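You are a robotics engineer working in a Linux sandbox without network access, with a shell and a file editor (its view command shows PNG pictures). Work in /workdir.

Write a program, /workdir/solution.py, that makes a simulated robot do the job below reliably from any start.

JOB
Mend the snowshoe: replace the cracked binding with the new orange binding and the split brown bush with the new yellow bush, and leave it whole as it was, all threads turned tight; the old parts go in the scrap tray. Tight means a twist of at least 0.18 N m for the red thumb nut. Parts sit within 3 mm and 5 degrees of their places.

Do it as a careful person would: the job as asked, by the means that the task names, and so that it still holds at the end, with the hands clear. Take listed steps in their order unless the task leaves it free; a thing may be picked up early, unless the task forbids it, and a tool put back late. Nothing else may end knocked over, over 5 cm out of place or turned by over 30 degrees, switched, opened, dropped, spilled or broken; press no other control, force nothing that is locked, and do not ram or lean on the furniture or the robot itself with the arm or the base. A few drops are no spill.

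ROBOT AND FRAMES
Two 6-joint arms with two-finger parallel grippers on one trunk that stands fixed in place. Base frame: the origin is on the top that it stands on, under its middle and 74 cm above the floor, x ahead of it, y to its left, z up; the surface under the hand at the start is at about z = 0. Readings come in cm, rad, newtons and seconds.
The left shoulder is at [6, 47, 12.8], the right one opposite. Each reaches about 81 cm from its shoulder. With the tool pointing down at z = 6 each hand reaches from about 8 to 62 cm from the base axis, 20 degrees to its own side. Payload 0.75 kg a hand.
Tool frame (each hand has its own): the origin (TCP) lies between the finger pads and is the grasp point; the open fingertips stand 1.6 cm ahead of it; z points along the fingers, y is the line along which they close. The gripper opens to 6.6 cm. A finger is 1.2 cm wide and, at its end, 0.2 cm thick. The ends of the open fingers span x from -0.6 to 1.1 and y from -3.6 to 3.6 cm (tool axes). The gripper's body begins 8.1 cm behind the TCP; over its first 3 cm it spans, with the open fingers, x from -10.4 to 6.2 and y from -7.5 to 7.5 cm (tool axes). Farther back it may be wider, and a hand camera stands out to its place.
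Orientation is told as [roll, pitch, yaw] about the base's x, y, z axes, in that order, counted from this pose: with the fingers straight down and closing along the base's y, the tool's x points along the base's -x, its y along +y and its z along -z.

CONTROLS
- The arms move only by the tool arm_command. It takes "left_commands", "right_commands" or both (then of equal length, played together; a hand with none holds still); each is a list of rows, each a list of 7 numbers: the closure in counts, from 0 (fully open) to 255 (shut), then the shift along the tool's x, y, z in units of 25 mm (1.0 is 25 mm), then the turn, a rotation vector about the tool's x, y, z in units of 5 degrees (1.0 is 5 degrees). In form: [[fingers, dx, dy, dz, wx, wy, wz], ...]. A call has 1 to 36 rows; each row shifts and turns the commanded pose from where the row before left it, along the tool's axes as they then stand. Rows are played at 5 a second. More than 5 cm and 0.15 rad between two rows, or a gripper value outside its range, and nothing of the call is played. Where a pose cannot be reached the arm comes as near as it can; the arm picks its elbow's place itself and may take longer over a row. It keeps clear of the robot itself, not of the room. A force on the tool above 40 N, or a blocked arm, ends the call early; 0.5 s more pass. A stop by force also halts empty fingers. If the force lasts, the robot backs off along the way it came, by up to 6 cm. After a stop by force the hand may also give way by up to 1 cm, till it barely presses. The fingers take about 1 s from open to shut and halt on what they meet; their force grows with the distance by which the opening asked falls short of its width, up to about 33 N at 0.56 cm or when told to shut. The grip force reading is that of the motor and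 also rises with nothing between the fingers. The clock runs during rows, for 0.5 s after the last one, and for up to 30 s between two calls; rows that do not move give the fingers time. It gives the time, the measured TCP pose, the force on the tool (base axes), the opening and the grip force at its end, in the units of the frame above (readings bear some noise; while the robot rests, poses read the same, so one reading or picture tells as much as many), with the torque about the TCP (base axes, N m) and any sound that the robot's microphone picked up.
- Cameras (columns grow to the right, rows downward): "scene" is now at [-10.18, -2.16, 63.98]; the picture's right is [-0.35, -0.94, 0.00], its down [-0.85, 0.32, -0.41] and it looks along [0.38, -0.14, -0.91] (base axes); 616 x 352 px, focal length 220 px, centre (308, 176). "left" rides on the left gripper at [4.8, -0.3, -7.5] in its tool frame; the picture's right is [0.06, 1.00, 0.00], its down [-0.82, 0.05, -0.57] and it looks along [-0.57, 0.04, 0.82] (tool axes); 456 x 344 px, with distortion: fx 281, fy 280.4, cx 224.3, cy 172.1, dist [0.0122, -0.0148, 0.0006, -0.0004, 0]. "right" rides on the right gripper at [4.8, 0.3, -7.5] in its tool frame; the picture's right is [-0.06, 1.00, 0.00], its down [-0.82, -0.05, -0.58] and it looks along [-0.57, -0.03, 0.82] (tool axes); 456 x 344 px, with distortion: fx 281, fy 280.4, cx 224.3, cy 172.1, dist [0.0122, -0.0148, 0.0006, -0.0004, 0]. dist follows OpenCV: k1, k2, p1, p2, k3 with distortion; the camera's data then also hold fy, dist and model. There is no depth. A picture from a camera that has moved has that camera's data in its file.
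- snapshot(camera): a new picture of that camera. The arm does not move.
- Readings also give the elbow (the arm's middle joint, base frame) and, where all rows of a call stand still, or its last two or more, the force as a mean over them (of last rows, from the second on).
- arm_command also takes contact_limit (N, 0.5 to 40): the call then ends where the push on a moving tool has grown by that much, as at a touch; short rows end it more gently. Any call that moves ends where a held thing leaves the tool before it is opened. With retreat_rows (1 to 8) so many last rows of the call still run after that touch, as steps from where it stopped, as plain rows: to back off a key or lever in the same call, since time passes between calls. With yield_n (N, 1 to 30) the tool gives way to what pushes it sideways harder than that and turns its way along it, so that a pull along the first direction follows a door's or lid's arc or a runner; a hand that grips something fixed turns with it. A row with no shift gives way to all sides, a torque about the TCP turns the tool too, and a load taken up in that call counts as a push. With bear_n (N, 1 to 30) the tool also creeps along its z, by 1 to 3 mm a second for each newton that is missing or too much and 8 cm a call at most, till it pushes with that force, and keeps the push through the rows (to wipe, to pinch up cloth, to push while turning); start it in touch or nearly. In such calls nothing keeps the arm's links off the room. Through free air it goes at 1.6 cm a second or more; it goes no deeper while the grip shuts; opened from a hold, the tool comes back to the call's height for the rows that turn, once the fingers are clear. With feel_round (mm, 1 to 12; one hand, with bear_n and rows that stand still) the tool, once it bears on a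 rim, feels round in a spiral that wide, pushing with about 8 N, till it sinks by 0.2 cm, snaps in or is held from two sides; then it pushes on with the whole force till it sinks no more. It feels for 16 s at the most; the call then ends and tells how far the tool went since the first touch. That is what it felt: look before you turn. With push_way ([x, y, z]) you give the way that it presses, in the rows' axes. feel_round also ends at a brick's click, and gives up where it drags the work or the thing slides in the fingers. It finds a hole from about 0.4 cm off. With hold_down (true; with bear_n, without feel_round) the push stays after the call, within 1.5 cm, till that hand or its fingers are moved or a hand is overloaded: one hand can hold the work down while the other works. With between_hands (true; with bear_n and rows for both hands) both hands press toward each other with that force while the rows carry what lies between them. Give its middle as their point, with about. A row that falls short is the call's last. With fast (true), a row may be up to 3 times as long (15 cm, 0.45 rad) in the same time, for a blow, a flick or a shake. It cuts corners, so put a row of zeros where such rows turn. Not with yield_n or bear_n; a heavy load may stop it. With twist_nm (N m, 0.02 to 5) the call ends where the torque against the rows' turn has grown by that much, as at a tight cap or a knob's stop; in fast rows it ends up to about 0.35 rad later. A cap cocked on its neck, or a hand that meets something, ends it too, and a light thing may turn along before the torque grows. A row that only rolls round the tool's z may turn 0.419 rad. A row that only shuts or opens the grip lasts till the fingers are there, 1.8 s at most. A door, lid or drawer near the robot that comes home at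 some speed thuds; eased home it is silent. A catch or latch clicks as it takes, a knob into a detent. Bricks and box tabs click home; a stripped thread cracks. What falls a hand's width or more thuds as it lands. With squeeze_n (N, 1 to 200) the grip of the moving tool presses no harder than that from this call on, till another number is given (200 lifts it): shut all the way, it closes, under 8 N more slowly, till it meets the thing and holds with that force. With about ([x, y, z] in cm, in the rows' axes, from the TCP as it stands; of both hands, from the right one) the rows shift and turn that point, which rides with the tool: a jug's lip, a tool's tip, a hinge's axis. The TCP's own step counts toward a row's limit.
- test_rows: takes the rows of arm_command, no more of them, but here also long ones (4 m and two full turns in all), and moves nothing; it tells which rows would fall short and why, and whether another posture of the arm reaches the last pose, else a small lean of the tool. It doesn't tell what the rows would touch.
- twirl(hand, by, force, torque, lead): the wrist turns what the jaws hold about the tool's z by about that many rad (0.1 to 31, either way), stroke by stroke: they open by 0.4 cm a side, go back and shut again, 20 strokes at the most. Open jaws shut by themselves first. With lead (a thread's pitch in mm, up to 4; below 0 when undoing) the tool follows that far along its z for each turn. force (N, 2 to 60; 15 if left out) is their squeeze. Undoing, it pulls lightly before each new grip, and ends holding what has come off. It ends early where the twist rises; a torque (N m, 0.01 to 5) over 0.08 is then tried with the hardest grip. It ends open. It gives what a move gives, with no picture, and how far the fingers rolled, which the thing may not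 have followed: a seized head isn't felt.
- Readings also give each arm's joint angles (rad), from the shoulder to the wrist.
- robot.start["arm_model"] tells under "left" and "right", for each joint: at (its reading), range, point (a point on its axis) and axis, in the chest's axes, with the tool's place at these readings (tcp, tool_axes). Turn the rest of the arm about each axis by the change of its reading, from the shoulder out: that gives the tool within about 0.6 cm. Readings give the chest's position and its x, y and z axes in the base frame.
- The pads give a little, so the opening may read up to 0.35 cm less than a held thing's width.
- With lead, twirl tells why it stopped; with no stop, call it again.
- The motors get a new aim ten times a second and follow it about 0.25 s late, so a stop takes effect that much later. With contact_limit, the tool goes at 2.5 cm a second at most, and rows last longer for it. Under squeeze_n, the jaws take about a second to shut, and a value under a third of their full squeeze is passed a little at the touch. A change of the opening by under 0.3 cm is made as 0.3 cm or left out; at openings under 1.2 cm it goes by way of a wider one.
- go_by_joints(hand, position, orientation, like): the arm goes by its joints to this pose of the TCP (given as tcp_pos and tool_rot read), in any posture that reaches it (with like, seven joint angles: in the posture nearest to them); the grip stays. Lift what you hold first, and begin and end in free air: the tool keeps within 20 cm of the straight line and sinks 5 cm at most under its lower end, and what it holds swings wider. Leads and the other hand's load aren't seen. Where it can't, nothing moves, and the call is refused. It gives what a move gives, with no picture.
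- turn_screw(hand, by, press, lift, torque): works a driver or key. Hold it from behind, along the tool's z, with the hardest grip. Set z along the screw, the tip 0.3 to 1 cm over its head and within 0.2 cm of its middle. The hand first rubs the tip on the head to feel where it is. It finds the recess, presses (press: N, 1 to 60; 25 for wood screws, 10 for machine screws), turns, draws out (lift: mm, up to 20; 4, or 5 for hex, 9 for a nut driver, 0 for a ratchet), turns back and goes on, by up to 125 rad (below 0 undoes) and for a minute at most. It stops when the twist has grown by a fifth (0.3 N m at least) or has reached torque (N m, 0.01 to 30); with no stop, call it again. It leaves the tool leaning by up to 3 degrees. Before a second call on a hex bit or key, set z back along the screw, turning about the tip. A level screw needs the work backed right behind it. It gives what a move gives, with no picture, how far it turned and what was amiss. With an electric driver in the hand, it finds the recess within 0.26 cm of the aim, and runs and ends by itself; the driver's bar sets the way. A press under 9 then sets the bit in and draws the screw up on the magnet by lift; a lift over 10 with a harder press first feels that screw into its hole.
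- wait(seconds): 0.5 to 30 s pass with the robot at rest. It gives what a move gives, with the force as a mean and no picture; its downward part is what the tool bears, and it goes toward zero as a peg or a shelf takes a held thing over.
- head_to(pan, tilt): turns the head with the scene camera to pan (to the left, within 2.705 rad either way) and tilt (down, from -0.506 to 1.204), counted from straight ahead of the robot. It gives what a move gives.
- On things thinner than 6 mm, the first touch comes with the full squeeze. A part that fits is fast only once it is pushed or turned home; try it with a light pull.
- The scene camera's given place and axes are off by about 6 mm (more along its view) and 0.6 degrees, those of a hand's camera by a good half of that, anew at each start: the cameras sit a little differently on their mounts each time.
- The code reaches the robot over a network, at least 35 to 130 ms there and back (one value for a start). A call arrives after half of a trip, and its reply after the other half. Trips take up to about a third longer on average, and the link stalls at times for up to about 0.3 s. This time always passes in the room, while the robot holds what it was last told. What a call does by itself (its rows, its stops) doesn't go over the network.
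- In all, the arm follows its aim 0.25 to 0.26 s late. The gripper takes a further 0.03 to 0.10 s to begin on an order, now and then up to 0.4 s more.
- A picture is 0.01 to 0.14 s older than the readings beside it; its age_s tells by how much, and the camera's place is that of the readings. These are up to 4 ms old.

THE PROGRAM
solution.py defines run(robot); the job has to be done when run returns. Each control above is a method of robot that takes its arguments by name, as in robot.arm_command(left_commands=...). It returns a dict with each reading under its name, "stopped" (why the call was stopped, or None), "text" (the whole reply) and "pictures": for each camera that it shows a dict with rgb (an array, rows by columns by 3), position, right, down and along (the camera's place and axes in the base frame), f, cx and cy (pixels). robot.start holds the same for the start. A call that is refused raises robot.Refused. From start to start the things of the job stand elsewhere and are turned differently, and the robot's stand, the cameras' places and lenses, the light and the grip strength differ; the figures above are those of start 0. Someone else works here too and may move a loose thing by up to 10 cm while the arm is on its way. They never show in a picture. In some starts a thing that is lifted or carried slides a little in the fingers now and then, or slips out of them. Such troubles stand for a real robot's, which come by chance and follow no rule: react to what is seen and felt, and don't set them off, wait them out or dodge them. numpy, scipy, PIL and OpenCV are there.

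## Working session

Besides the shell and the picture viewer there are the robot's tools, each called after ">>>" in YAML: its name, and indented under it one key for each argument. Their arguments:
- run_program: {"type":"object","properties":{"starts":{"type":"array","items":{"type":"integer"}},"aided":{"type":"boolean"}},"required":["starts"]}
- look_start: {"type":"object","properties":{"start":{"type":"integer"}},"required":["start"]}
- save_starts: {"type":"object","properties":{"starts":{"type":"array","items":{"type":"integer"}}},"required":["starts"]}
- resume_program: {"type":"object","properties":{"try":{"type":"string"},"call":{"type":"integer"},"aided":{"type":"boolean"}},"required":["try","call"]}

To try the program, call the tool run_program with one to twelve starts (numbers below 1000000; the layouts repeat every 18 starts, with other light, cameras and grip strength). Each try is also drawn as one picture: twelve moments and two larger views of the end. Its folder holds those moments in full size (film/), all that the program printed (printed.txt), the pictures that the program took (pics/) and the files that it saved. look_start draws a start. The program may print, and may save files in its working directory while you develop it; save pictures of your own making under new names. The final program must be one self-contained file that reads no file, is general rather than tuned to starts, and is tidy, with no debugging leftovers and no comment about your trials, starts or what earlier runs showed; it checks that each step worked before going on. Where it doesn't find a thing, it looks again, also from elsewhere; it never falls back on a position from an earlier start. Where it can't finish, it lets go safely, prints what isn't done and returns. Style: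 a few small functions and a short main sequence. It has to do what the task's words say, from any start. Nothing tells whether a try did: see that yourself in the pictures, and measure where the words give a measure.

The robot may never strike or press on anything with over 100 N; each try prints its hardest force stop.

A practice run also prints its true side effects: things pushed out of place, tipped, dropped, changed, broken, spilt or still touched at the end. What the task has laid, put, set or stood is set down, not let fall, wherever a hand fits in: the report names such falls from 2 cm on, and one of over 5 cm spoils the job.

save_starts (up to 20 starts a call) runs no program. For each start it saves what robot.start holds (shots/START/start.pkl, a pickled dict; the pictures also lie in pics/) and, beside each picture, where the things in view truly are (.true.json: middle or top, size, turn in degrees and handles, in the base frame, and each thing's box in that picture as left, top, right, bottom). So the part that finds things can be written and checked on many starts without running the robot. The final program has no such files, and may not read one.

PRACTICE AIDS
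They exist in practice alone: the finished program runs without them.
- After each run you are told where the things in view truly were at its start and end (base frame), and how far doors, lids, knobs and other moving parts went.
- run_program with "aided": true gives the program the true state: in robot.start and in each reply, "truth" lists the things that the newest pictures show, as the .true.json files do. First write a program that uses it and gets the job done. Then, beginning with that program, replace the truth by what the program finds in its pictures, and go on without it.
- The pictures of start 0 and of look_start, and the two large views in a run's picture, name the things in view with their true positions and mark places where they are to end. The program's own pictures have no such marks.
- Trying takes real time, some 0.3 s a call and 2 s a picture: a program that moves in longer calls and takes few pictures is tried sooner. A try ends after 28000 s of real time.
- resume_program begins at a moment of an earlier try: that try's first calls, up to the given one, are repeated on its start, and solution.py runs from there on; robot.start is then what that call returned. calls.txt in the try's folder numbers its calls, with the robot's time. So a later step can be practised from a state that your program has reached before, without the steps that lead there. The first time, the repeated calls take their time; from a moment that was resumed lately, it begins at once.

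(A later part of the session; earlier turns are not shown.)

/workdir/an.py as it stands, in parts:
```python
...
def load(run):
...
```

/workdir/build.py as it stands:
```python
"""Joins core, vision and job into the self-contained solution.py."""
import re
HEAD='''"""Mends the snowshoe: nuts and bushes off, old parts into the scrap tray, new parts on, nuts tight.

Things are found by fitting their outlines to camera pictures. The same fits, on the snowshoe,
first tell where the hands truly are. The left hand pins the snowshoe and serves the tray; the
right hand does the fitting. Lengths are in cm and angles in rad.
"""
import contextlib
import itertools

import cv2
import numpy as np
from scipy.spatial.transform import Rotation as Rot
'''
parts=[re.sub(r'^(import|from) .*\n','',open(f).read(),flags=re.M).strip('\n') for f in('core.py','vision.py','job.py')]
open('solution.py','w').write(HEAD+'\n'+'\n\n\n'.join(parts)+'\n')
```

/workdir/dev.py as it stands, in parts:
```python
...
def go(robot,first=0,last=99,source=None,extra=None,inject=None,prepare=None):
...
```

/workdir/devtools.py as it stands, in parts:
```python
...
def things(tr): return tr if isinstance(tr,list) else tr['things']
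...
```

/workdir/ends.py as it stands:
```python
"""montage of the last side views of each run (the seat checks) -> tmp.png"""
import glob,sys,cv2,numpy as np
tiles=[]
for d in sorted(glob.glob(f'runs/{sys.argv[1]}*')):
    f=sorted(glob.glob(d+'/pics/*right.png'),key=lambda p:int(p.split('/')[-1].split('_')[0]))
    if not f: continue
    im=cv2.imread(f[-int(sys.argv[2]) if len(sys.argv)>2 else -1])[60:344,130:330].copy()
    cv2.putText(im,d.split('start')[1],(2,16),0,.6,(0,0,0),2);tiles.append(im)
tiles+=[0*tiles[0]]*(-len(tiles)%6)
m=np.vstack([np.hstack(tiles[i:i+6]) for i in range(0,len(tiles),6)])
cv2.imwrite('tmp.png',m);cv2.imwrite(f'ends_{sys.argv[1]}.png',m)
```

```bash
cd /workdir && cat probe.py; cat dev.py; cat stub.sh; cat nb.py; ls keep shots | head -100 | tr '\n' ' '
```

```text
import dev,job,numpy as np
from job import *
def extra(b,R):
    arm=b.right
    def yaw():
        n=min((t for t in R.truth if 'nut' in t['name']),key=lambda t:span(np.array(t['centre']),arm.pose[0]));o=[t for t in R.truth if 'orange' in t['name']][0]
        return (n['yaw']-o['yaw'])%360
    for nut in b.nuts:
        straddle(b,nut,0);row=[]
        for X in(.10,.14,.18,.22,.26,.30):
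            nut_height(arm,nut,arm.aim[5]);y0=yaw();grip_nut(arm,nut);g=arm.gap;q0=arm.q[5]
            if g>2.36:
                arm.jaws(AJAR);arm.roll(arm.aim[5]+.15);grip_nut(arm,nut);g=arm.gap;q0=arm.q[5]
            y1=yaw();w=stroke(b,arm.aim[5]+.34,.01,twist_nm=X)
            row.append(f'{X}: {y0:.0f}>{y1:.0f}>{yaw():.0f} hand{np.degrees(arm.q[5]-q0):.1f} {"nostop" if w else "stop"} g{g}/{arm.gap}')
        print(' | '.join(row));arm.jaws(OPEN);b.mounted.add(nut)
"""Dev harness: runs job steps with a log file, checkpoints and truth comparisons."""
import collections, pickle, traceback, functools, copy
import job, vision, core
from job import *
np.set_printoptions(precision=2, suppress=True, linewidth=250)
class Log:
    def __init__(s, robot, n=0):
        s.r=robot; s.start=robot.start; s.Refused=robot.Refused; s.n=n; s.t=robot.start['time_s']; s.log=[]; s.truth=[]; s.f=open('log.txt','w'); s.depth=0; s.views=[]
    def say(s,*a): print(f'{s.n:4d} {s.t:6.1f}','  '*s.depth,*a,file=s.f,flush=True)
    def __getattr__(s,n):
        if n.startswith('__'): raise AttributeError(n)
        def f(**k):
            r=getattr(s.r,n)(**k); s.n+=1; s.t=r.get('time_s',s.t)
            if 'truth' in r: tr=r['truth']; s.truth=[t for t in (tr if isinstance(tr,list) else tr['things']) if 'centre' in t]
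            s.log.append((s.n,n,k,{a:b for a,b in r.items() if a!='pictures'}))
            for l in r['text'].split('\n'):
                if n!='snapshot' and l and not l.startswith(('time_s','left_','right_','chest','head','left joints allow','right joints allow','stops so far')): s.say('!!',l[:200])
            return r
        return f
NAMES={'snowshoe':('blue snowshoe',4.6,None),'orange binding':('orange binding',3.5,2.7),'cracked binding':('cracked binding',3.5,2.7),'scrap tray':('scrap tray',0,None),'nut':('red thumb nut',0,.75),'new bush':('yellow bush',0,.6),'sound bush':('yellow bush',0,.6),'split bush':('brown bush',0,.6)}
def true_pose(R,thing):
    n,off,h=NAMES[thing.name];c=[t for t in R.truth if n in t['name']]
    if not c: return None
    t=min(c,key=lambda t:span(np.array(t['centre']),thing.pose));y=np.radians(t['yaw']+90)
    return np.r_[np.array(t['centre'][:2])-off*np.array([-np.sin(y),np.cos(y)]),0 if h is None else t['centre'][2]-h,np.radians(t.get('tilt',0)),0,y]
def hand(a):
    p,r=a.pose;x=a.reply
    return f"{a.side[0]} {p} tilt{np.round(np.degrees(r[:2,2]),1)} q5={a.q[5]:.2f} e={np.round(1000*(a.aim-a.q)).astype(int)} Fz={x[a.side+'_contact_force'][2]} Tz={x[a.side+'_ft_torque'][2]} gap={a.gap}"
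def instrument(R,bench):
    def wrap(mod,name,after=None,enter=True):
        f=getattr(mod,name)
        @functools.wraps(f)
        def g(*a,**k):
            if enter: R.say(name,*[x.name if isinstance(x,Thing) else x.side if isinstance(x,Arm) else np.round(x,2) for x in a if isinstance(x,(Thing,Arm,np.ndarray))]);R.depth+=1
            try: out=f(*a,**k)
            except Exception as e:
                if enter: R.say('raised',repr(e))
                raise
            finally: R.depth-=enter
            if after: after(out,*a,**k)
            return out
        setattr(mod,name,g)
    def fitted(out,t,v,*a,**k):
        p=true_pose(R,t);v.arm and R.views.append((R.n,v.arm.side,v.q,v.arm.gap,v.arm.offset.copy(),v.arm.mount.copy(),t.name,t.pose.copy(),out,bench.shoe.pose.copy(),R.truth))
        R.say(f'fit {t.name} {out:.2f}',t.pose[:3],np.round(np.degrees(t.pose[3:]),1),'' if p is None else f'err {np.round(10*(t.pose-p)[:3],1)} truetilt {np.degrees(p[3]):.0f}')
    for n in 'survey find sight_shoe calibrate grasp set_down slip_on scrap mount pin_shoe drag_shoe unscrew screw_on is_seated fasten park put_aside'.split(): wrap(job,n)
    wrap(job,'fit',fitted,False);wrap(job,'fit_any_way',lambda out,t,v,*a:fitted(out,t,v),False)
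    wrap(job,'search',lambda out,t,v,reach,sw: (reach>1 or out<.3) and R.say(f'search {t.name} r{reach} {out:.2f}',t.pose[[0,1,5]]),False)
    wrap(job,'fit_held',lambda out,t,v:fitted(float(out),t,v),False)
    wrap(job,'adjust',lambda out,*a: R.say(f'adjust {out:.2f}',bench.shoe.pose[[0,1,5]]),False)
    wrap(Arm,'move',lambda out,a,p,*x,**k: R.say('mv',hand(a),'miss',np.round(10*(a.pose[0]-p),1)),False)
    wrap(Arm,'roll',lambda out,a,*x,**k: R.say('roll',hand(a)),False)
    wrap(Arm,'jaws',lambda out,a,c,*x,**k: c==255 and R.say('shut',hand(a)),False)
def state(b):
    i=b.things.index
    return copy.deepcopy(dict(arms=[{k:(i(v) if k=='load' and v else v) for k,v in a.__dict__.items() if k not in('robot','other')} for a in b.arms],poses=[t.pose for t in b.things],seats={i(t):s for t,s in b.seats.items()},mounted=[i(t) for t in b.mounted],home=b.home))
def restore(b,s):
    for a,d in zip(b.arms,s['arms']): a.__dict__.update(d)
    for t,p in zip(b.things,s['poses']): t.pose=p
    b.seats={b.things[i]:x for i,x in s['seats'].items()};b.mounted={b.things[i] for i in s['mounted']};b.home=s.get('home',b.shoe.pose-s.get('dragged',np.zeros(6)))
def injector(R,mode,seed):
    """Practice only: lets each part go once on its way from its seat and once on its way back."""
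    rng=np.random.default_rng(seed);done=set();send=Arm.send
    def faulty(a,rows,**o):
        t=a.load;rows=np.array(rows)
        if t and a.closure==255 and (mode!='bind' or 'binding' in t.name and a.pose[0][2]>11):
            lift=rows[:,2].sum()<-1.2 and np.linalg.norm(rows[:,:2].sum(0))<1;carry=np.linalg.norm(rows[:,:2].sum(0))>3
            key=(id(t),R.step,a.side)
            if key not in done and (lift if mode=='lift' else carry) and rng.random()<(.5 if mode=='carry' else 1):
                done.add(key);k=int(rng.integers(4,7)) if mode=='lift' else int(rng.uniform(.2,1)*len(rows))
                R.say('INJECT',t.name,k,len(rows));slack=int(255*(1-(a.gap+.75)/6.6))
                batch=[[slack if k<=i<k+3 else 255,*map(float,r)] for i,r in enumerate([*rows[:min(30,k+3)],*np.zeros((5,6))])]
                reply=R.arm_command(**{a.side+'_commands':batch})
                for x in(a,a.other):
                    x.read(reply)
                    if reply['stopped'] or len(rows)>min(30,k+3): x.aim=x.q.copy()
                tr=[x for x in R.truth if NAMES[t.name][0] in x['name']];R.say('LANDED',*[(x['centre'],x.get('tilt')) for x in tr])
                return False
        return send(a,rows,**o)
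    Arm.send=faulty
def go(robot,first=0,last=99,source=None,extra=None,inject=None,prepare=None):
    n=0
    if source:
        n,s,model=pickle.load(open(f'/workdir/runs/{source}/ck{first}.pkl','rb'));robot.start.setdefault('arm_model',model)
    R=Log(robot,n);b=Bench(R)
    if source: restore(b,s)
    for h in b.heights.values(): h+=[3.72]*(first>1)
    if prepare:
        for a in b.arms: a.read(robot.start)
        prepare(b,R)
    instrument(R,b);marks=[]
    if inject=='trust':
        seated=job.is_seated
        def lenient(bench,part):
            was=part in bench.mounted
            if not seated(bench,part) and was and part not in bench.nuts: R.say('DOUBT',part.name);print('doubt',part.name,R.n);bench.mounted.add(part)
            return part in bench.mounted
        job.is_seated=lenient;inject=None
    if inject=='steal':
        mounted=job.mount;stolen=set()
        def stealing(bench,thing):
            mounted(bench,thing)
            if thing is (bench.old_bush,bench.new_bush)[int(100*abs(robot.start['left_tcp_pos'][0]))%2] and not stolen:
                stolen.add(thing);R.say('STEAL',thing.name);print('steal',thing.name,R.n)
                job.park(bench,thing);thing.pose=bench.seat(thing);bench.mounted.add(thing)
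        job.mount=stealing;inject=None
    if inject=='offaim':
        rng=np.random.default_rng(int(100*abs(robot.start['left_tcp_pos'][0])));slip,insp=job.slip_on,job.inspect;tried=collections.Counter();undo=[]
        def slipping(bench,arm,rests):
            t=arm.load;tried[t]+=1;true=bench.seats[t]
            if t.round and tried[t]==1:
                w,r=rng.uniform(0,6.28),rng.uniform(.17,.3);R.say('OFFAIM',t.name,round(w,1),round(r,2))
                bench.seats[t]=tuple(np.add(true,[r*np.cos(w),r*np.sin(w),0]));undo[:]=[lambda:0,lambda:bench.seats.update({t:true})]
            try: return slip(bench,arm,rests)
            finally: bench.seats[t]=true;undo.clear()
        def inspecting(arm):
            if undo: undo.pop(0)()
            return insp(arm)
        job.slip_on,job.inspect=slipping,inspecting;inject=None
    if inject=='miss':
        seen=collections.Counter();grip=job.grip_nut;when=int(100*abs(robot.start['left_tcp_pos'][0]))%7+2
        def faulty(arm,nut):
            seen[id(nut),R.step]+=1
            if seen[id(nut),R.step]==when: raise Missed('pretended')
            grip(arm,nut)
        job.grip_nut=faulty
    elif inject: injector(R,inject,int(100*abs(robot.start['left_tcp_pos'][0])))
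    try:
        for k,step in list(enumerate(job.STEPS))[first:last]:
            pickle.dump((R.n,state(b),robot.start['arm_model']),open(f'ck{k}.pkl','wb'));R.say('=====',k,step.__name__);marks.append(f'{k}@{R.n}')
            R.step=k;step(b)
        if extra: extra(b,R)
        print('done',R.n,R.t,*marks)
    except Exception as e:
        print('FAILED',R.n,R.t,repr(e),*marks);R.say(traceback.format_exc())
    try:
        if last==99: clear_hands(b)
    finally: pickle.dump((R.log,R.views),open('log.pkl','wb'))
#!/bin/bash
# stub.sh "args for dev.go"
printf "import sys; sys.path.insert(0,'/workdir')\nimport dev\ndef run(robot): dev.go(robot$1)\n" > /workdir/solution.py
"""history of the bushes' yaw against the shoe once seated"""
import glob,pickle,sys,numpy as np
from devtools import things
for pre in sys.argv[1:]:
  for f in sorted(glob.glob(f'runs/{pre}*/log.pkl')):
    log=pickle.load(open(f,'rb'))[0]
    for name in('new yellow bush','yellow bush'):
        seq=[];on=False
        for n,c,k,r in log:
            tr=things(r.get('truth') or []);s=[t for t in tr if t['name']=='orange binding' and abs(t['centre'][2]-4.7)<.1];b=[t for t in tr if t['name']==name]
            if s and b and 'time_s' in r and (on or abs(b[0]['centre'][2]-3.1)<.15 and np.linalg.norm(np.subtract(b[0]['centre'],s[0]['centre'])[:2])<8):
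                on=True;x=int(b[0]['yaw']-s[0]['yaw']+180)%360-180
                if not seq or abs(seq[-1][0]-x)>1: seq.append([x,n,r['time_s'],r['time_s']])
                seq[-1][3]=r['time_s']
        print(f[5:-8],name[:3],' '.join(f'{x}({(x+10)%20-10})@{n}:{b-a:.0f}s' for x,n,a,b in seq[:7]))
keep: 278 321 326 327  shots: 0 1 10 100 101 102 103 104 105 106 107 108 109 11 110 111 112 113 114 115 116 117 118 119 12 120 121 122 123 124 125 126 127 128 129 13 130 131 132 133 134 135 136 137 138 139 14 140 141 142 143 144 145 146 147 148 149 15 150 151 152 153 154 155 156 157 158 159 16 17 2 278 3 321 326 327 4 5 6 7 8 9 
```

```bash
cd /workdir && for s in 361 355 363; do mkdir -p keep/$s; cp runs/078_start$s/pics/* keep/$s/; done; ls keep/361 | head; cp runs/078_start361/calls.txt keep/calls361.txt; tail -12 runs/078_start361/calls.txt; ls runs/077_start340
```

```text
000_left.json
000_left.png
000_right.json
000_right.png
000_scene.json
000_scene.png
004_scene.json
004_scene.png
006_right.json
006_right.png
611 1088.5 s arm_command
612 1088.6 s snapshot
613 1090.6 s arm_command
614 1090.7 s snapshot
615 1093.2 s arm_command
616 1098.6 s arm_command
617 1100.2 s arm_command
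618 1100.3 s snapshot
619 1101.2 s arm_command
620 1102.6 s arm_command
621 1103.7 s arm_command
622 1107.3 s arm_command
calls.txt
ck0.pkl
ck1.pkl
ck2.pkl
ck3.pkl
ck4.pkl
ck5.pkl
ck6.pkl
ck7.pkl
film
film.png
log.pkl
log.txt
pics
printed.txt
solution.py
```

```bash
cd /workdir && cat > tq.py <<'EOF'
"""final tightening of each nut: true yaw against the binding and the torque reading"""
import glob,pickle,sys,numpy as np
from devtools import things
for pre in sys.argv[2:]:
  for f in sorted(glob.glob(f'runs/{pre}*/log.pkl')):
    log=pickle.load(open(f,'rb'))[0];seqs={}
    for n,c,k,r in log:
        tr=things(r.get('truth') or []);s=[t for t in tr if t['name']=='orange binding' and abs(t['centre'][2]-4.7)<.1]
        if c!='arm_command' or not s or 'right_commands' not in k: continue
        rows=np.array(k['right_commands'])
        nuts=[t for t in tr if 'nut' in t['name'] and np.linalg.norm(np.subtract(t['centre'],r['right_tcp_pos'])[:2])<5]
        if not nuts or rows[0,0]!=255 or rows[:,6].sum()<.5 or nuts[0]['centre'][2]>4.6: continue
        far=nuts[0]['centre'][0]>s[0]['centre'][0]
        if 'twist_nm' in k and not r['stopped']: continue
        seqs.setdefault(far,[]).append(((nuts[0]['yaw']-s[0]['yaw'])%360,r['right_ft_torque'][2],'twist_nm' in k,r['right_finger_gap']))
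    if sys.argv[1]=='v':
        for far,q in sorted(seqs.items()): print(f[5:-8],'far ' if far else 'near',' '.join(f"{'*'*t}{y:.0f}:{int(100*T)}" for y,T,t,g in q))
    else: print(f[5:8],f[14:-8],*[f"{'F' if far else 'N'}{q[0][0]:.0f}>{q[-1][0]:.0f}" for far,q in sorted(seqs.items())],end=' | ')
  print()
EOF
python3 tq.py v 077; python3 tq.py v 034_start215 034_start216 034_start217; python3 tq.py s 034 043 075
```

```text
077_start340 near *266:-31 265:24 262:23 262:26 262:12 262:11 262:22 262:32 258:36 256:45 253:45
077_start340 far  *263:-18 261:43 257:47 254:57
077_start341 near *260:-27 260:25 256:34 253:40 250:43
077_start341 far  *272:-16 270:17 267:26 263:32 260:36 257:41 254:43
077_start342 near *259:-32 258:30 256:39 255:37 255:30 255:27 255:-4 255:8 255:28 253:45 250:46
077_start342 far  *254:-24 251:28 248:35 244:33 241:44 237:46
077_start343 near *266:-13 264:13 264:8 264:13 263:25 261:24 258:36 255:34 251:38 249:40 246:43
077_start343 far  *256:-22 255:24 252:26 249:28 246:33 243:47 240:41
077_start344 near *272:-23 271:28 267:34 264:38 260:39 257:42
077_start344 far  *295:-12 293:35 290:42 286:47
077_start345 near *240:-32 238:28 235:38 231:40 228:41
077_start345 far  *269:-30 267:23 265:28 265:17 265:21 265:8 265:11 265:28 262:35 259:38 255:40 252:49
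077_start346 near *250:-28 248:21 245:28 242:28 239:33 236:43 234:49
077_start346 far  *253:-27 252:30 248:38 244:44 241:51
077_start347 near *261:-34 259:28 257:28 257:25 257:10 257:6 257:22 255:27 252:36 249:42 246:46
077_start347 far  *277:-15 275:16 272:19 268:26 265:26 262:39 259:47 256:46
077_start348 near *267:-20 265:33 262:36 259:33 256:47
077_start348 far  *289:-21 287:30 283:28 280:30 276:38 273:37 273:31 272:33 272:31 272:24 272:2 272:20 272:35 271:46 268:52
077_start349 near *238:-28 237:26 234:40 231:42 228:46
077_start349 far  *288:-16 288:2 288:15 285:15 281:23 278:28 274:34 271:35 268:38 265:48
077_start350 near *246:-32 244:33 241:35 238:34 235:39 232:57
077_start350 far  *264:-37 264:38 263:49 260:47
077_start351 near *260:-19 259:27 255:32 252:39 249:42 246:40
077_start351 far  *265:-24 263:32 260:34 257:39 254:40 250:42

034_start215 near *267:-11 265:15 261:19 261:20 261:11 261:16 261:19 259:27 255:18 250:19 247:16 242:16 239:11 234:14 231:20 230:43 *230:-23 230:38 231:45 230:39
034_start215 far  *256:-21 253:24 249:34 246:41 243:42

034_start216 near *271:-19 271:5 271:14 269:20 266:27 263:32 260:40 257:38 254:41
034_start216 far  *276:-27 275:31 272:34 269:35 266:51

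034_start217 near *252:-28 253:36 250:43 247:45
034_start217 far  *269:-20 268:24 265:23 263:27 260:36 257:28 255:42 252:41 249:50

034 201 N244>231 F248>233 | 034 206 | 034 212 N245>236 F266>245 | 034 213 N264>253 F242>229 | 034 214 N253>244 F188>179 | 034 215 N267>230 F256>243 | 034 216 N271>254 F276>266 | 034 217 N252>247 F269>249 | 034 218 | 034 219 N240>229 F265>242 | 034 220 N241>227 F268>253 | 034 221 N266>250 F271>255 | 
043 114 N265>254 F287>268 | 043 222 N272>256 F283>270 | 043 226 N251>230 F287>273 | 043 230 N249>229 F272>249 | 043 243 N251>242 F258>246 | 043 244 N261>248 F270>260 | 043 245 N246>232 F262>245 | 043 247 N261>246 F263>250 | 043 249 N264>245 F264>244 | 043 251 N258>244 F256>245 | 043 253 N254>225 F268>257 | 043 255 N241>230 F242>227 | 
075 328 N250>236 F268>255 | 075 329 N245>240 F267>252 | 075 330 F285>271 | 075 331 N242>231 F263>247 | 075 332 N270>263 F262>246 | 075 333 N254>236 F264>248 | 075 334 N246>235 F258>245 | 075 335 N259>251 F267>252 | 075 336 N263>246 F260>245 | 075 337 N269>247 F268>250 | 075 338 N241>227 F262>247 | 075 339 N244>235 F277>269 | 
```

```bash
cd /workdir; cat runs/077_start350/printed.txt runs/077_start340/printed.txt; cat > solution.py <<'EOF'
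import sys,os; sys.path.insert(0,'/workdir')
import dev,probe
def run(robot): dev.go(robot,first=7,last=7,source='077_start350',extra=probe.extra)
EOF
```

```text
done 614 1062.3 0@0 1@39 2@193 3@257 4@298 5@331 6@396 7@610
done 649 1142.4 0@0 1@39 2@208 3@272 4@313 5@346 6@412 7@645
```

>>> save_starts:
  starts: [361]

```text
shots/361: start.pkl, pics/000_scene.true.json, pics/000_right.true.json, pics/000_left.true.json
```

>>> resume_program:
  try: "077_start350"
  call: 610
  aided: true

```text
start 350: the program ran to its end; ended at 1204 s after 127 calls; force stops 0; side effects: snowshoe is still touched; picture: runs/080_start350/film.png
truly, at the start (base frame, cm): orange binding middle [28.2, -47.7, 2.7], turned -71.0 degrees; yellow bush middle [37.8, -14.5, 3.1], turned -90.0 degrees; new yellow bush middle [13.8, -14.8, 0.6], turned 54.0 degrees; red thumb nut middle [37.8, -14.5, 4.4], turned -90.0 degrees; red thumb nut middle [26.2, -14.5, 4.4], turned -90.0 degrees; cracked binding middle [32.0, -11.0, 4.7], turned -90.0 degrees; split brown bush middle [26.2, -14.5, 3.1], turned -90.0 degrees; scrap tray top [31.8, 30.1, 0.4], turned -97.0 degrees; blue snowshoe middle [32.0, -9.9, 2.5], turned -90.0 degrees; scrap tray middle [31.8, 30.1, 1.8], turned -97.0 degrees; snowshoe leaflet middle [62.0, -6.9, 13.3], turned -86.0 degrees
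truly, at the end (base frame, cm): orange binding middle [32.1, -12.1, 4.7], turned -91.0 degrees; yellow bush middle [37.8, -15.8, 3.1], turned -70.0 degrees; red thumb nut middle [37.8, -15.9, 4.4], turned 168.0 degrees; red thumb nut middle [26.2, -15.6, 4.4], turned 140.0 degrees; cracked binding middle [32.2, 30.0, 3.1], turned 173.0 degrees; split brown bush middle [36.5, 23.3, 1.0], turned 173.0 degrees; scrap tray top [31.9, 30.1, 0.4], turned -97.0 degrees; blue snowshoe middle [32.1, -11.1, 2.5], turned -91.0 degrees; scrap tray middle [31.9, 30.1, 1.8], turned -97.0 degrees; snowshoe leaflet middle [62.0, -6.9, 13.3], turned -86.0 degrees
0.1: 232>232>232 hand0.7 stop g2.48/2.48 | 0.14: 232>232>232 hand10.2 stop g2.44/2.3 | 0.18: 232>232>231 hand1.6 stop g2.3/2.3 | 0.22: 231>231>231 hand0.1 stop g2.3/2.3 | 0.26: 231>231>231 hand0.3 stop g2.3/2.3 | 0.3: 232>232>232 hand2.1 stop g2.3/2.3
0.1: 260>260>260 hand0.1 stop g2.48/2.48 | 0.14: 260>260>260 hand5.5 stop g2.46/2.42 | 0.18: 260>260>259 hand3.1 stop g2.32/2.3 | 0.22: 259>259>259 hand0.6 stop g2.3/2.3 | 0.26: 259>259>259 hand1.5 stop g2.3/2.3 | 0.3: 259>259>258 hand1.1 stop g2.3/2.3
done 737 1203.6
```

```bash
cd /workdir && python3 build.py && cmp solution.py solution_077.py && cmp solution.py runs/078_start352/solution.py && echo SAME; ls -d runs/079* runs/080*; uptime
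```

```text
SAME
runs/080_start350
 11:54:46 up 15:00,  0 users,  load average: 0.03, 0.03, 0.01ls: cannot access 'runs/079*': No such file or directory
```

>>> run_program:
  starts: [364,365,366,367,368,369,370,371,372,373,374,375]

```text
start 364: the program ran to its end; ended at 1067 s after 613 calls; force stops 0; side effects: none; picture: runs/081_start364/film.png
truly, at the start (base frame, cm): orange binding middle [37.4, -38.3, 2.7], turned -79.0 degrees; yellow bush middle [37.8, -4.5, 3.1], turned -90.0 degrees; new yellow bush middle [15.1, -24.5, 0.6], turned 57.0 degrees; red thumb nut middle [37.8, -4.5, 4.4], turned -90.0 degrees; red thumb nut middle [26.2, -4.5, 4.4], turned -90.0 degrees; cracked binding middle [32.0, -1.0, 4.7], turned -90.0 degrees; scrap tray top [32.6, 40.2, 0.4], turned -104.0 degrees; blue snowshoe middle [32.0, 0.1, 2.5], turned -90.0 degrees; snowshoe leaflet middle [57.6, 4.2, 13.3], turned -90.0 degrees; scrap tray middle [32.6, 40.2, 1.8], turned -104.0 degrees
truly, at the end (base frame, cm): orange binding middle [32.8, -1.5, 4.7], turned -90.0 degrees; red thumb nut middle [38.6, -5.1, 4.4], turned 161.0 degrees; red thumb nut middle [27.0, -5.2, 4.4], turned 143.0 degrees; cracked binding middle [32.8, 40.1, 3.1], turned 167.0 degrees; split brown bush middle [36.9, 32.9, 1.0], turned 167.0 degrees; scrap tray top [32.6, 40.2, 0.4], turned -104.0 degrees; scrap tray middle [32.6, 40.2, 1.8], turned -104.0 degrees
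The snowshoe is mended.

start 365: the program ran to its end; ended at 1144 s after 660 calls; force stops 0; side effects: none; picture: runs/081_start365/film.png
truly, at the start (base frame, cm): orange binding middle [30.1, -40.8, 2.7], turned 22.0 degrees; yellow bush middle [42.8, -9.5, 3.1], turned -90.0 degrees; new yellow bush middle [20.1, -9.9, 0.6], turned -170.0 degrees; red thumb nut middle [42.8, -9.5, 4.4], turned -90.0 degrees; red thumb nut middle [31.2, -9.5, 4.4], turned -90.0 degrees; cracked binding middle [37.0, -6.0, 4.7], turned -90.0 degrees; split brown bush middle [31.2, -9.5, 3.1], turned -90.0 degrees; scrap tray top [36.1, 32.3, 0.4], turned -82.0 degrees; blue snowshoe middle [37.0, -4.9, 2.5], turned -90.0 degrees; scrap tray middle [36.1, 32.3, 1.8], turned -82.0 degrees; snowshoe leaflet middle [65.7, 5.8, 13.3], turned -93.0 degrees
truly, at the end (base frame, cm): orange binding middle [38.2, -6.3, 4.7], turned -87.0 degrees; red thumb nut middle [44.1, -9.6, 4.4], turned 166.0 degrees; red thumb nut middle [32.5, -10.1, 4.4], turned 161.0 degrees; cracked binding middle [36.3, 32.3, 3.1], turned -172.0 degrees; split brown bush middle [42.4, 27.2, 1.0], turned -172.0 degrees; scrap tray top [36.1, 32.3, 0.4], turned -82.0 degrees; scrap tray middle [36.1, 32.3, 1.8], turned -82.0 degrees
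The snowshoe is mended.

start 366: the program ran to its end; ended at 1089 s after 642 calls; force stops 0; side effects: none; picture: runs/081_start366/film.png
truly, at the start (base frame, cm): orange binding middle [40.2, -52.9, 2.7], turned 40.0 degrees; yellow bush middle [42.8, -19.5, 3.1], turned -90.0 degrees; new yellow bush middle [11.0, -30.5, 0.6], turned -154.0 degrees; red thumb nut middle [42.8, -19.5, 4.4], turned -90.0 degrees; red thumb nut middle [31.2, -19.5, 4.4], turned -90.0 degrees; cracked binding middle [37.0, -16.0, 4.7], turned -90.0 degrees; split brown bush middle [31.2, -19.5, 3.1], turned -90.0 degrees; scrap tray top [33.6, 22.6, 0.4], turned -94.0 degrees; scrap tray middle [33.6, 22.6, 1.8], turned -94.0 degrees; blue snowshoe middle [37.0, -14.9, 2.5], turned -90.0 degrees
truly, at the end (base frame, cm): orange binding middle [37.4, -16.6, 4.7], turned -89.0 degrees; yellow bush middle [43.3, -20.2, 3.1], turned -112.0 degrees; red thumb nut middle [43.3, -20.2, 4.4], turned 180.0 degrees; red thumb nut middle [31.7, -20.2, 4.4], turned 155.0 degrees; cracked binding middle [33.7, 22.5, 3.1], turned 176.0 degrees; split brown bush middle [38.8, 15.9, 1.0], turned 177.0 degrees; scrap tray top [33.6, 22.6, 0.4], turned -94.0 degrees; scrap tray middle [33.6, 22.6, 1.8], turned -94.0 degrees; blue snowshoe middle [37.4, -15.6, 2.5], turned -90.0 degrees
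The snowshoe is mended.

start 367: the program ran to its end; ended at 1094 s after 631 calls; force stops 0; side effects: none; picture: runs/081_start367/film.png
truly, at the start (base frame, cm): orange binding middle [40.0, -33.0, 2.7], turned 41.0 degrees; yellow bush middle [42.8, 0.5, 3.1], turned -90.0 degrees; new yellow bush middle [14.4, -13.7, 0.6], turned -123.0 degrees; red thumb nut middle [42.8, 0.5, 4.4], turned -90.0 degrees; red thumb nut middle [31.2, 0.5, 4.4], turned -90.0 degrees; cracked binding middle [37.0, 4.0, 4.7], turned -90.0 degrees; split brown bush middle [31.2, 0.5, 3.1], turned -90.0 degrees; scrap tray top [33.2, 39.0, 0.4], turned -89.0 degrees; blue snowshoe middle [37.0, 5.1, 2.5], turned -90.0 degrees; scrap tray middle [33.2, 39.0, 1.8], turned -89.0 degrees; snowshoe leaflet middle [66.9, 2.9, 13.3], turned -94.0 degrees
truly, at the end (base frame, cm): orange binding middle [36.5, 3.5, 4.7], turned -90.0 degrees; yellow bush middle [42.2, 0.1, 3.1], turned -113.0 degrees; new yellow bush middle [30.6, 0.1, 3.1], turned -122.0 degrees; red thumb nut middle [42.2, 0.0, 4.4], turned 160.0 degrees; red thumb nut middle [30.6, 0.0, 4.4], turned 147.0 degrees; cracked binding middle [33.7, 39.0, 3.1], turned -180.0 degrees; split brown bush middle [38.6, 33.1, 1.0], turned -179.0 degrees; scrap tray top [33.2, 39.0, 0.4], turned -89.0 degrees; scrap tray middle [33.2, 39.0, 1.8], turned -89.0 degrees
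The snowshoe is mended.

start 368: the program ran to its end; ended at 1097 s after 651 calls; force stops 0; side effects: none; picture: runs/081_start368/film.png
truly, at the start (base frame, cm): orange binding middle [28.2, -47.7, 2.7], turned -71.0 degrees; yellow bush middle [37.8, -14.5, 3.1], turned -90.0 degrees; new yellow bush middle [13.8, -14.8, 0.6], turned 54.0 degrees; red thumb nut middle [37.8, -14.5, 4.4], turned -90.0 degrees; red thumb nut middle [26.2, -14.5, 4.4], turned -90.0 degrees; cracked binding middle [32.0, -11.0, 4.7], turned -90.0 degrees; split brown bush middle [26.2, -14.5, 3.1], turned -90.0 degrees; scrap tray top [31.8, 30.1, 0.4], turned -97.0 degrees; blue snowshoe middle [32.0, -9.9, 2.5], turned -90.0 degrees; snowshoe leaflet middle [62.0, -6.9, 13.3], turned -86.0 degrees; scrap tray middle [31.8, 30.1, 1.8], turned -97.0 degrees
truly, at the end (base frame, cm): orange binding middle [31.8, -11.7, 4.7], turned -91.0 degrees; red thumb nut middle [37.5, -15.5, 4.4], turned 173.0 degrees; red thumb nut middle [25.9, -15.2, 4.4], turned 139.0 degrees; cracked binding middle [31.8, 30.1, 3.1], turned 172.0 degrees; split brown bush middle [36.5, 23.2, 1.0], turned 174.0 degrees; scrap tray top [31.9, 30.0, 0.4], turned -97.0 degrees; scrap tray middle [31.9, 30.0, 1.8], turned -97.0 degrees; blue snowshoe middle [31.8, -10.7, 2.5], turned -92.0 degrees
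The snowshoe is mended.

start 369: the program ran to its end; ended at 1185 s after 646 calls; force stops 0; side effects: none; picture: runs/081_start369/film.png
truly, at the start (base frame, cm): orange binding middle [31.0, -46.6, 2.7], turned 175.0 degrees; yellow bush middle [37.8, -14.5, 3.1], turned -90.0 degrees; new yellow bush middle [17.4, -23.7, 0.6], turned -115.0 degrees; red thumb nut middle [37.8, -14.5, 4.4], turned -90.0 degrees; red thumb nut middle [26.2, -14.5, 4.4], turned -90.0 degrees; cracked binding middle [32.0, -11.0, 4.7], turned -90.0 degrees; split brown bush middle [26.2, -14.5, 3.1], turned -90.0 degrees; scrap tray top [35.1, 28.9, 0.4], turned -88.0 degrees; blue snowshoe middle [32.0, -9.9, 2.5], turned -90.0 degrees; scrap tray middle [35.1, 28.9, 1.8], turned -88.0 degrees; snowshoe leaflet middle [64.2, -1.7, 13.3], turned -88.0 degrees
truly, at the end (base frame, cm): orange binding middle [32.2, -11.8, 4.7], turned -90.0 degrees; red thumb nut middle [37.9, -15.3, 4.4], turned 160.0 degrees; red thumb nut middle [26.3, -15.2, 4.4], turned 146.0 degrees; cracked binding middle [35.1, 29.1, 3.1], turned -179.0 degrees; split brown bush middle [40.8, 23.0, 1.0], turned -179.0 degrees; scrap tray top [35.1, 28.9, 0.4], turned -88.0 degrees; scrap tray middle [35.1, 28.9, 1.8], turned -88.0 degrees; blue snowshoe middle [32.1, -10.6, 2.5], turned -90.0 degrees
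Trying again: the nut is not under the hand.
The snowshoe is mended.

start 370: the program ran to its end; ended at 1138 s after 645 calls; force stops 0; side effects: none; picture: runs/081_start370/film.png
truly, at the start (base frame, cm): orange binding middle [23.2, -31.9, 2.7], turned -169.0 degrees; new yellow bush middle [16.4, -11.8, 0.6], turned -88.0 degrees; red thumb nut middle [42.8, 0.5, 4.4], turned -90.0 degrees; red thumb nut middle [31.2, 0.5, 4.4], turned -90.0 degrees; cracked binding middle [37.0, 4.0, 4.7], turned -90.0 degrees; split brown bush middle [31.2, 0.5, 3.1], turned -90.0 degrees; scrap tray top [35.6, 43.1, 0.4], turned -94.0 degrees; blue snowshoe middle [37.0, 5.1, 2.5], turned -90.0 degrees; snowshoe leaflet middle [65.7, 0.4, 13.3], turned -100.0 degrees; scrap tray middle [35.6, 43.1, 1.8], turned -94.0 degrees
truly, at the end (base frame, cm): orange binding middle [36.8, 3.8, 4.7], turned -90.0 degrees; yellow bush middle [42.5, 0.3, 3.1], turned -115.0 degrees; new yellow bush middle [30.9, 0.4, 3.1], turned -113.0 degrees; red thumb nut middle [42.5, 0.3, 4.4], turned 148.0 degrees; red thumb nut middle [30.9, 0.4, 4.4], turned 149.0 degrees; cracked binding middle [36.0, 43.2, 3.1], turned 177.0 degrees; split brown bush middle [41.2, 37.0, 1.0], turned 176.0 degrees; scrap tray top [35.6, 43.1, 0.4], turned -94.0 degrees; scrap tray middle [35.6, 43.1, 1.8], turned -94.0 degrees
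The snowshoe is mended.

start 371: the program ran to its end; ended at 1169 s after 651 calls; force stops 0; side effects: none; picture: runs/081_start371/film.png
truly, at the start (base frame, cm): orange binding middle [52.1, -43.8, 2.7], turned 5.0 degrees; yellow bush middle [42.8, -14.5, 3.1], turned -90.0 degrees; new yellow bush middle [21.3, -20.2, 0.6], turned 171.0 degrees; red thumb nut middle [42.8, -14.5, 4.4], turned -90.0 degrees; red thumb nut middle [31.2, -14.5, 4.4], turned -90.0 degrees; cracked binding middle [37.0, -11.0, 4.7], turned -90.0 degrees; split brown bush middle [31.2, -14.5, 3.1], turned -90.0 degrees; scrap tray top [37.4, 26.4, 0.4], turned -87.0 degrees; blue snowshoe middle [37.0, -9.9, 2.5], turned -90.0 degrees; scrap tray middle [37.4, 26.4, 1.8], turned -87.0 degrees; snowshoe leaflet middle [66.3, -4.8, 13.3], turned -87.0 degrees
truly, at the end (base frame, cm): orange binding middle [36.6, -11.3, 4.7], turned -93.0 degrees; red thumb nut middle [42.3, -15.0, 4.4], turned 170.0 degrees; red thumb nut middle [30.7, -14.6, 4.4], turned 158.0 degrees; cracked binding middle [37.5, 26.6, 3.1], turned -177.0 degrees; split brown bush middle [43.1, 20.6, 1.0], turned 161.0 degrees; scrap tray top [37.4, 26.4, 0.4], turned -87.0 degrees; scrap tray middle [37.4, 26.4, 1.8], turned -87.0 degrees; blue snowshoe middle [36.7, -10.2, 2.5], turned -92.0 degrees
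Trying again: the split bush slipped out.
The snowshoe is mended.

start 372: the program ran to its end; ended at 1085 s after 630 calls; force stops 0; side effects: none; picture: runs/081_start372/film.png
truly, at the start (base frame, cm): orange binding middle [57.1, -48.0, 2.7], turned 61.0 degrees; new yellow bush middle [23.5, -12.6, 0.6], turned 52.0 degrees; red thumb nut middle [42.8, -14.5, 4.4], turned -90.0 degrees; red thumb nut middle [31.2, -14.5, 4.4], turned -90.0 degrees; cracked binding middle [37.0, -11.0, 4.7], turned -90.0 degrees; split brown bush middle [31.2, -14.5, 3.1], turned -90.0 degrees; scrap tray top [34.5, 27.8, 0.4], turned -87.0 degrees; blue snowshoe middle [37.0, -9.9, 2.5], turned -90.0 degrees; scrap tray middle [34.5, 27.8, 1.8], turned -87.0 degrees; snowshoe leaflet middle [68.0, 1.9, 13.3], turned -91.0 degrees
truly, at the end (base frame, cm): orange binding middle [37.3, -11.6, 4.7], turned -90.0 degrees; red thumb nut middle [43.0, -15.1, 4.4], turned 157.0 degrees; red thumb nut middle [31.4, -15.0, 4.4], turned 150.0 degrees; cracked binding middle [34.6, 27.9, 3.1], turned -177.0 degrees; split brown bush middle [40.4, 22.2, 1.0], turned -177.0 degrees; scrap tray top [34.5, 27.8, 0.4], turned -87.0 degrees; scrap tray middle [34.5, 27.8, 1.8], turned -87.0 degrees; blue snowshoe middle [37.2, -10.4, 2.5], turned -90.0 degrees
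The snowshoe is mended.

start 373: the program ran to its end; ended at 1110 s after 625 calls; force stops 0; side effects: none; picture: runs/081_start373/film.png
truly, at the start (base frame, cm): orange binding middle [54.0, -44.9, 2.7], turned 4.0 degrees; yellow bush middle [42.8, -14.5, 3.1], turned -90.0 degrees; new yellow bush middle [18.3, -35.0, 0.6], turned 121.0 degrees; red thumb nut middle [42.8, -14.5, 4.4], turned -90.0 degrees; red thumb nut middle [31.2, -14.5, 4.4], turned -90.0 degrees; cracked binding middle [37.0, -11.0, 4.7], turned -90.0 degrees; scrap tray top [42.2, 29.0, 0.4], turned -71.0 degrees; blue snowshoe middle [37.0, -9.9, 2.5], turned -90.0 degrees; scrap tray middle [42.2, 29.0, 1.8], turned -71.0 degrees; snowshoe leaflet middle [68.7, -10.3, 13.3], turned -88.0 degrees
truly, at the end (base frame, cm): orange binding middle [37.6, -11.4, 4.7], turned -90.0 degrees; red thumb nut middle [43.3, -15.0, 4.4], turned 173.0 degrees; red thumb nut middle [31.7, -15.0, 4.4], turned 165.0 degrees; cracked binding middle [42.2, 29.0, 3.1], turned -162.0 degrees; split brown bush middle [49.4, 25.0, 1.0], turned -161.0 degrees; scrap tray top [42.3, 29.0, 0.4], turned -71.0 degrees; scrap tray middle [42.3, 29.0, 1.8], turned -71.0 degrees; blue snowshoe middle [37.5, -10.4, 2.5], turned -90.0 degrees
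The snowshoe is mended.

start 374: the program ran to its end; ended at 1141 s after 664 calls; force stops 0; side effects: none; picture: runs/081_start374/film.png
truly, at the start (base frame, cm): orange binding middle [25.6, -32.2, 2.7], turned -5.0 degrees; yellow bush middle [42.8, 0.5, 3.1], turned -90.0 degrees; new yellow bush middle [19.4, -2.8, 0.6], turned 76.0 degrees; red thumb nut middle [42.8, 0.5, 4.4], turned -90.0 degrees; red thumb nut middle [31.2, 0.5, 4.4], turned -90.0 degrees; cracked binding middle [37.0, 4.0, 4.7], turned -90.0 degrees; split brown bush middle [31.2, 0.5, 3.1], turned -90.0 degrees; scrap tray top [39.3, 44.1, 0.4], turned -102.0 degrees; blue snowshoe middle [37.0, 5.1, 2.5], turned -90.0 degrees; scrap tray middle [39.3, 44.1, 1.8], turned -102.0 degrees; snowshoe leaflet middle [62.4, 6.0, 13.3], turned -92.0 degrees
truly, at the end (base frame, cm): orange binding middle [36.7, 3.8, 4.7], turned -90.0 degrees; yellow bush middle [42.4, 0.3, 3.1], turned -113.0 degrees; new yellow bush middle [30.8, 0.4, 3.1], turned 74.0 degrees; red thumb nut middle [42.4, 0.2, 4.4], turned 164.0 degrees; red thumb nut middle [30.8, 0.3, 4.4], turned 137.0 degrees; cracked binding middle [39.4, 44.2, 3.1], turned 168.0 degrees; split brown bush middle [43.5, 37.0, 1.0], turned 168.0 degrees; scrap tray top [39.3, 44.1, 0.4], turned -102.0 degrees; scrap tray middle [39.3, 44.1, 1.8], turned -102.0 degrees
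Trying again: the orange binding is not under the hand.
The snowshoe is mended.

start 375: the program ran to its end; ended at 1166 s after 669 calls; force stops 0; side effects: none; picture: runs/081_start375/film.png
truly, at the start (base frame, cm): orange binding middle [35.1, -42.3, 2.7], turned 159.0 degrees; yellow bush middle [42.8, -9.5, 3.1], turned -90.0 degrees; new yellow bush middle [14.5, -18.9, 0.6], turned -56.0 degrees; red thumb nut middle [42.8, -9.5, 4.4], turned -90.0 degrees; red thumb nut middle [31.2, -9.5, 4.4], turned -90.0 degrees; cracked binding middle [37.0, -6.0, 4.7], turned -90.0 degrees; split brown bush middle [31.2, -9.5, 3.1], turned -90.0 degrees; scrap tray top [31.6, 29.8, 0.4], turned -90.0 degrees; blue snowshoe middle [37.0, -4.9, 2.5], turned -90.0 degrees; snowshoe leaflet middle [60.9, -10.6, 13.3], turned -90.0 degrees; scrap tray middle [31.6, 29.8, 1.8], turned -90.0 degrees
truly, at the end (base frame, cm): orange binding middle [37.1, -6.6, 4.7], turned -91.0 degrees; red thumb nut middle [43.0, -10.2, 4.4], turned 176.0 degrees; red thumb nut middle [31.4, -10.0, 4.4], turned 154.0 degrees; cracked binding middle [31.8, 29.8, 3.1], turned -179.0 degrees; split brown bush middle [37.0, 23.8, 1.0], turned -180.0 degrees; scrap tray top [31.6, 29.8, 0.4], turned -90.0 degrees; scrap tray middle [31.6, 29.8, 1.8], turned -90.0 degrees
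Trying again: the nut is not under the hand.
The snowshoe is mended.
```

```bash
cd /workdir; python3 ends.py 081; cmp solution.py runs/081_start364/solution.py && echo SAME; grep -n "open(\|import \|pickle\|print(" solution.py; python3 -m pyflakes solution.py 2>&1 | head
```

```text
SAME
7:import contextlib
8:import itertools
10:import cv2
11:import numpy as np
12:from scipy.spatial.transform import Rotation as Rot
316:    def footprint(self):
612:            cv2.fillConvexPoly(free, cv2.convexHull(np.int32(2 * thing.footprint() + 200.5)), 0)
664:        on_something = thing is not bench.tray and room(bench, thing.footprint(), thing).min() < 1
911:                print(f'Trying again: {misses[-1]}.')
1123:            print(f'Trying again: the {bush.name} has left its seat.')
1203:                print(f'While clearing the hands: {trouble}.')
1212:        print('The snowshoe is mended.')
1214:        print(f'Stopped: {trouble}. Not done:', ', '.join(step.__name__.replace('_', ' ') for step in steps))
python3.13: No module named pyflakes
```

View /workdir/tmp.png

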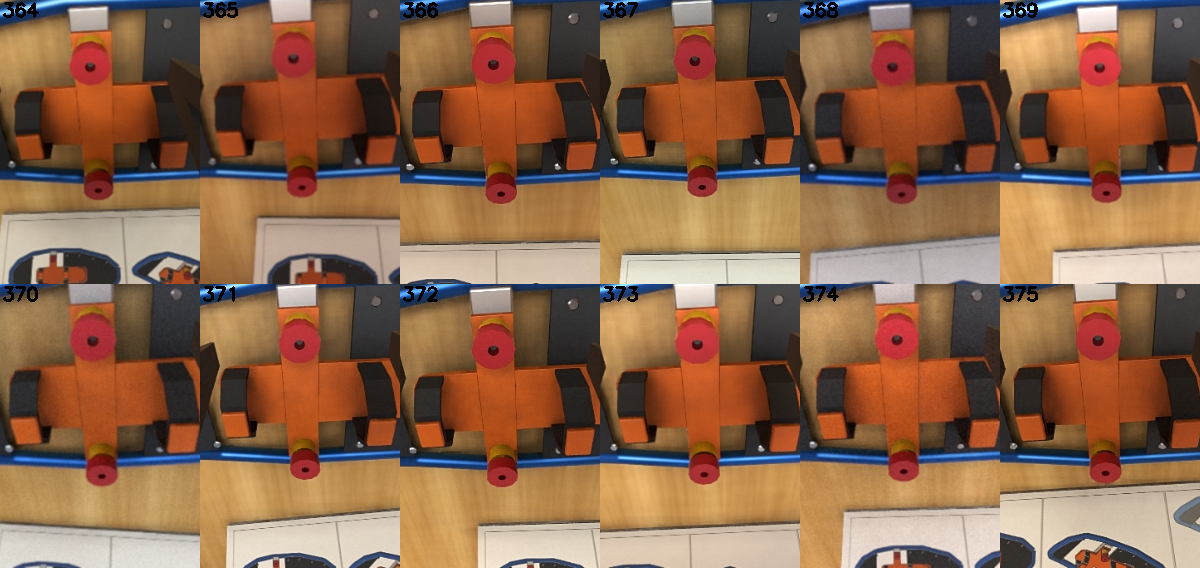

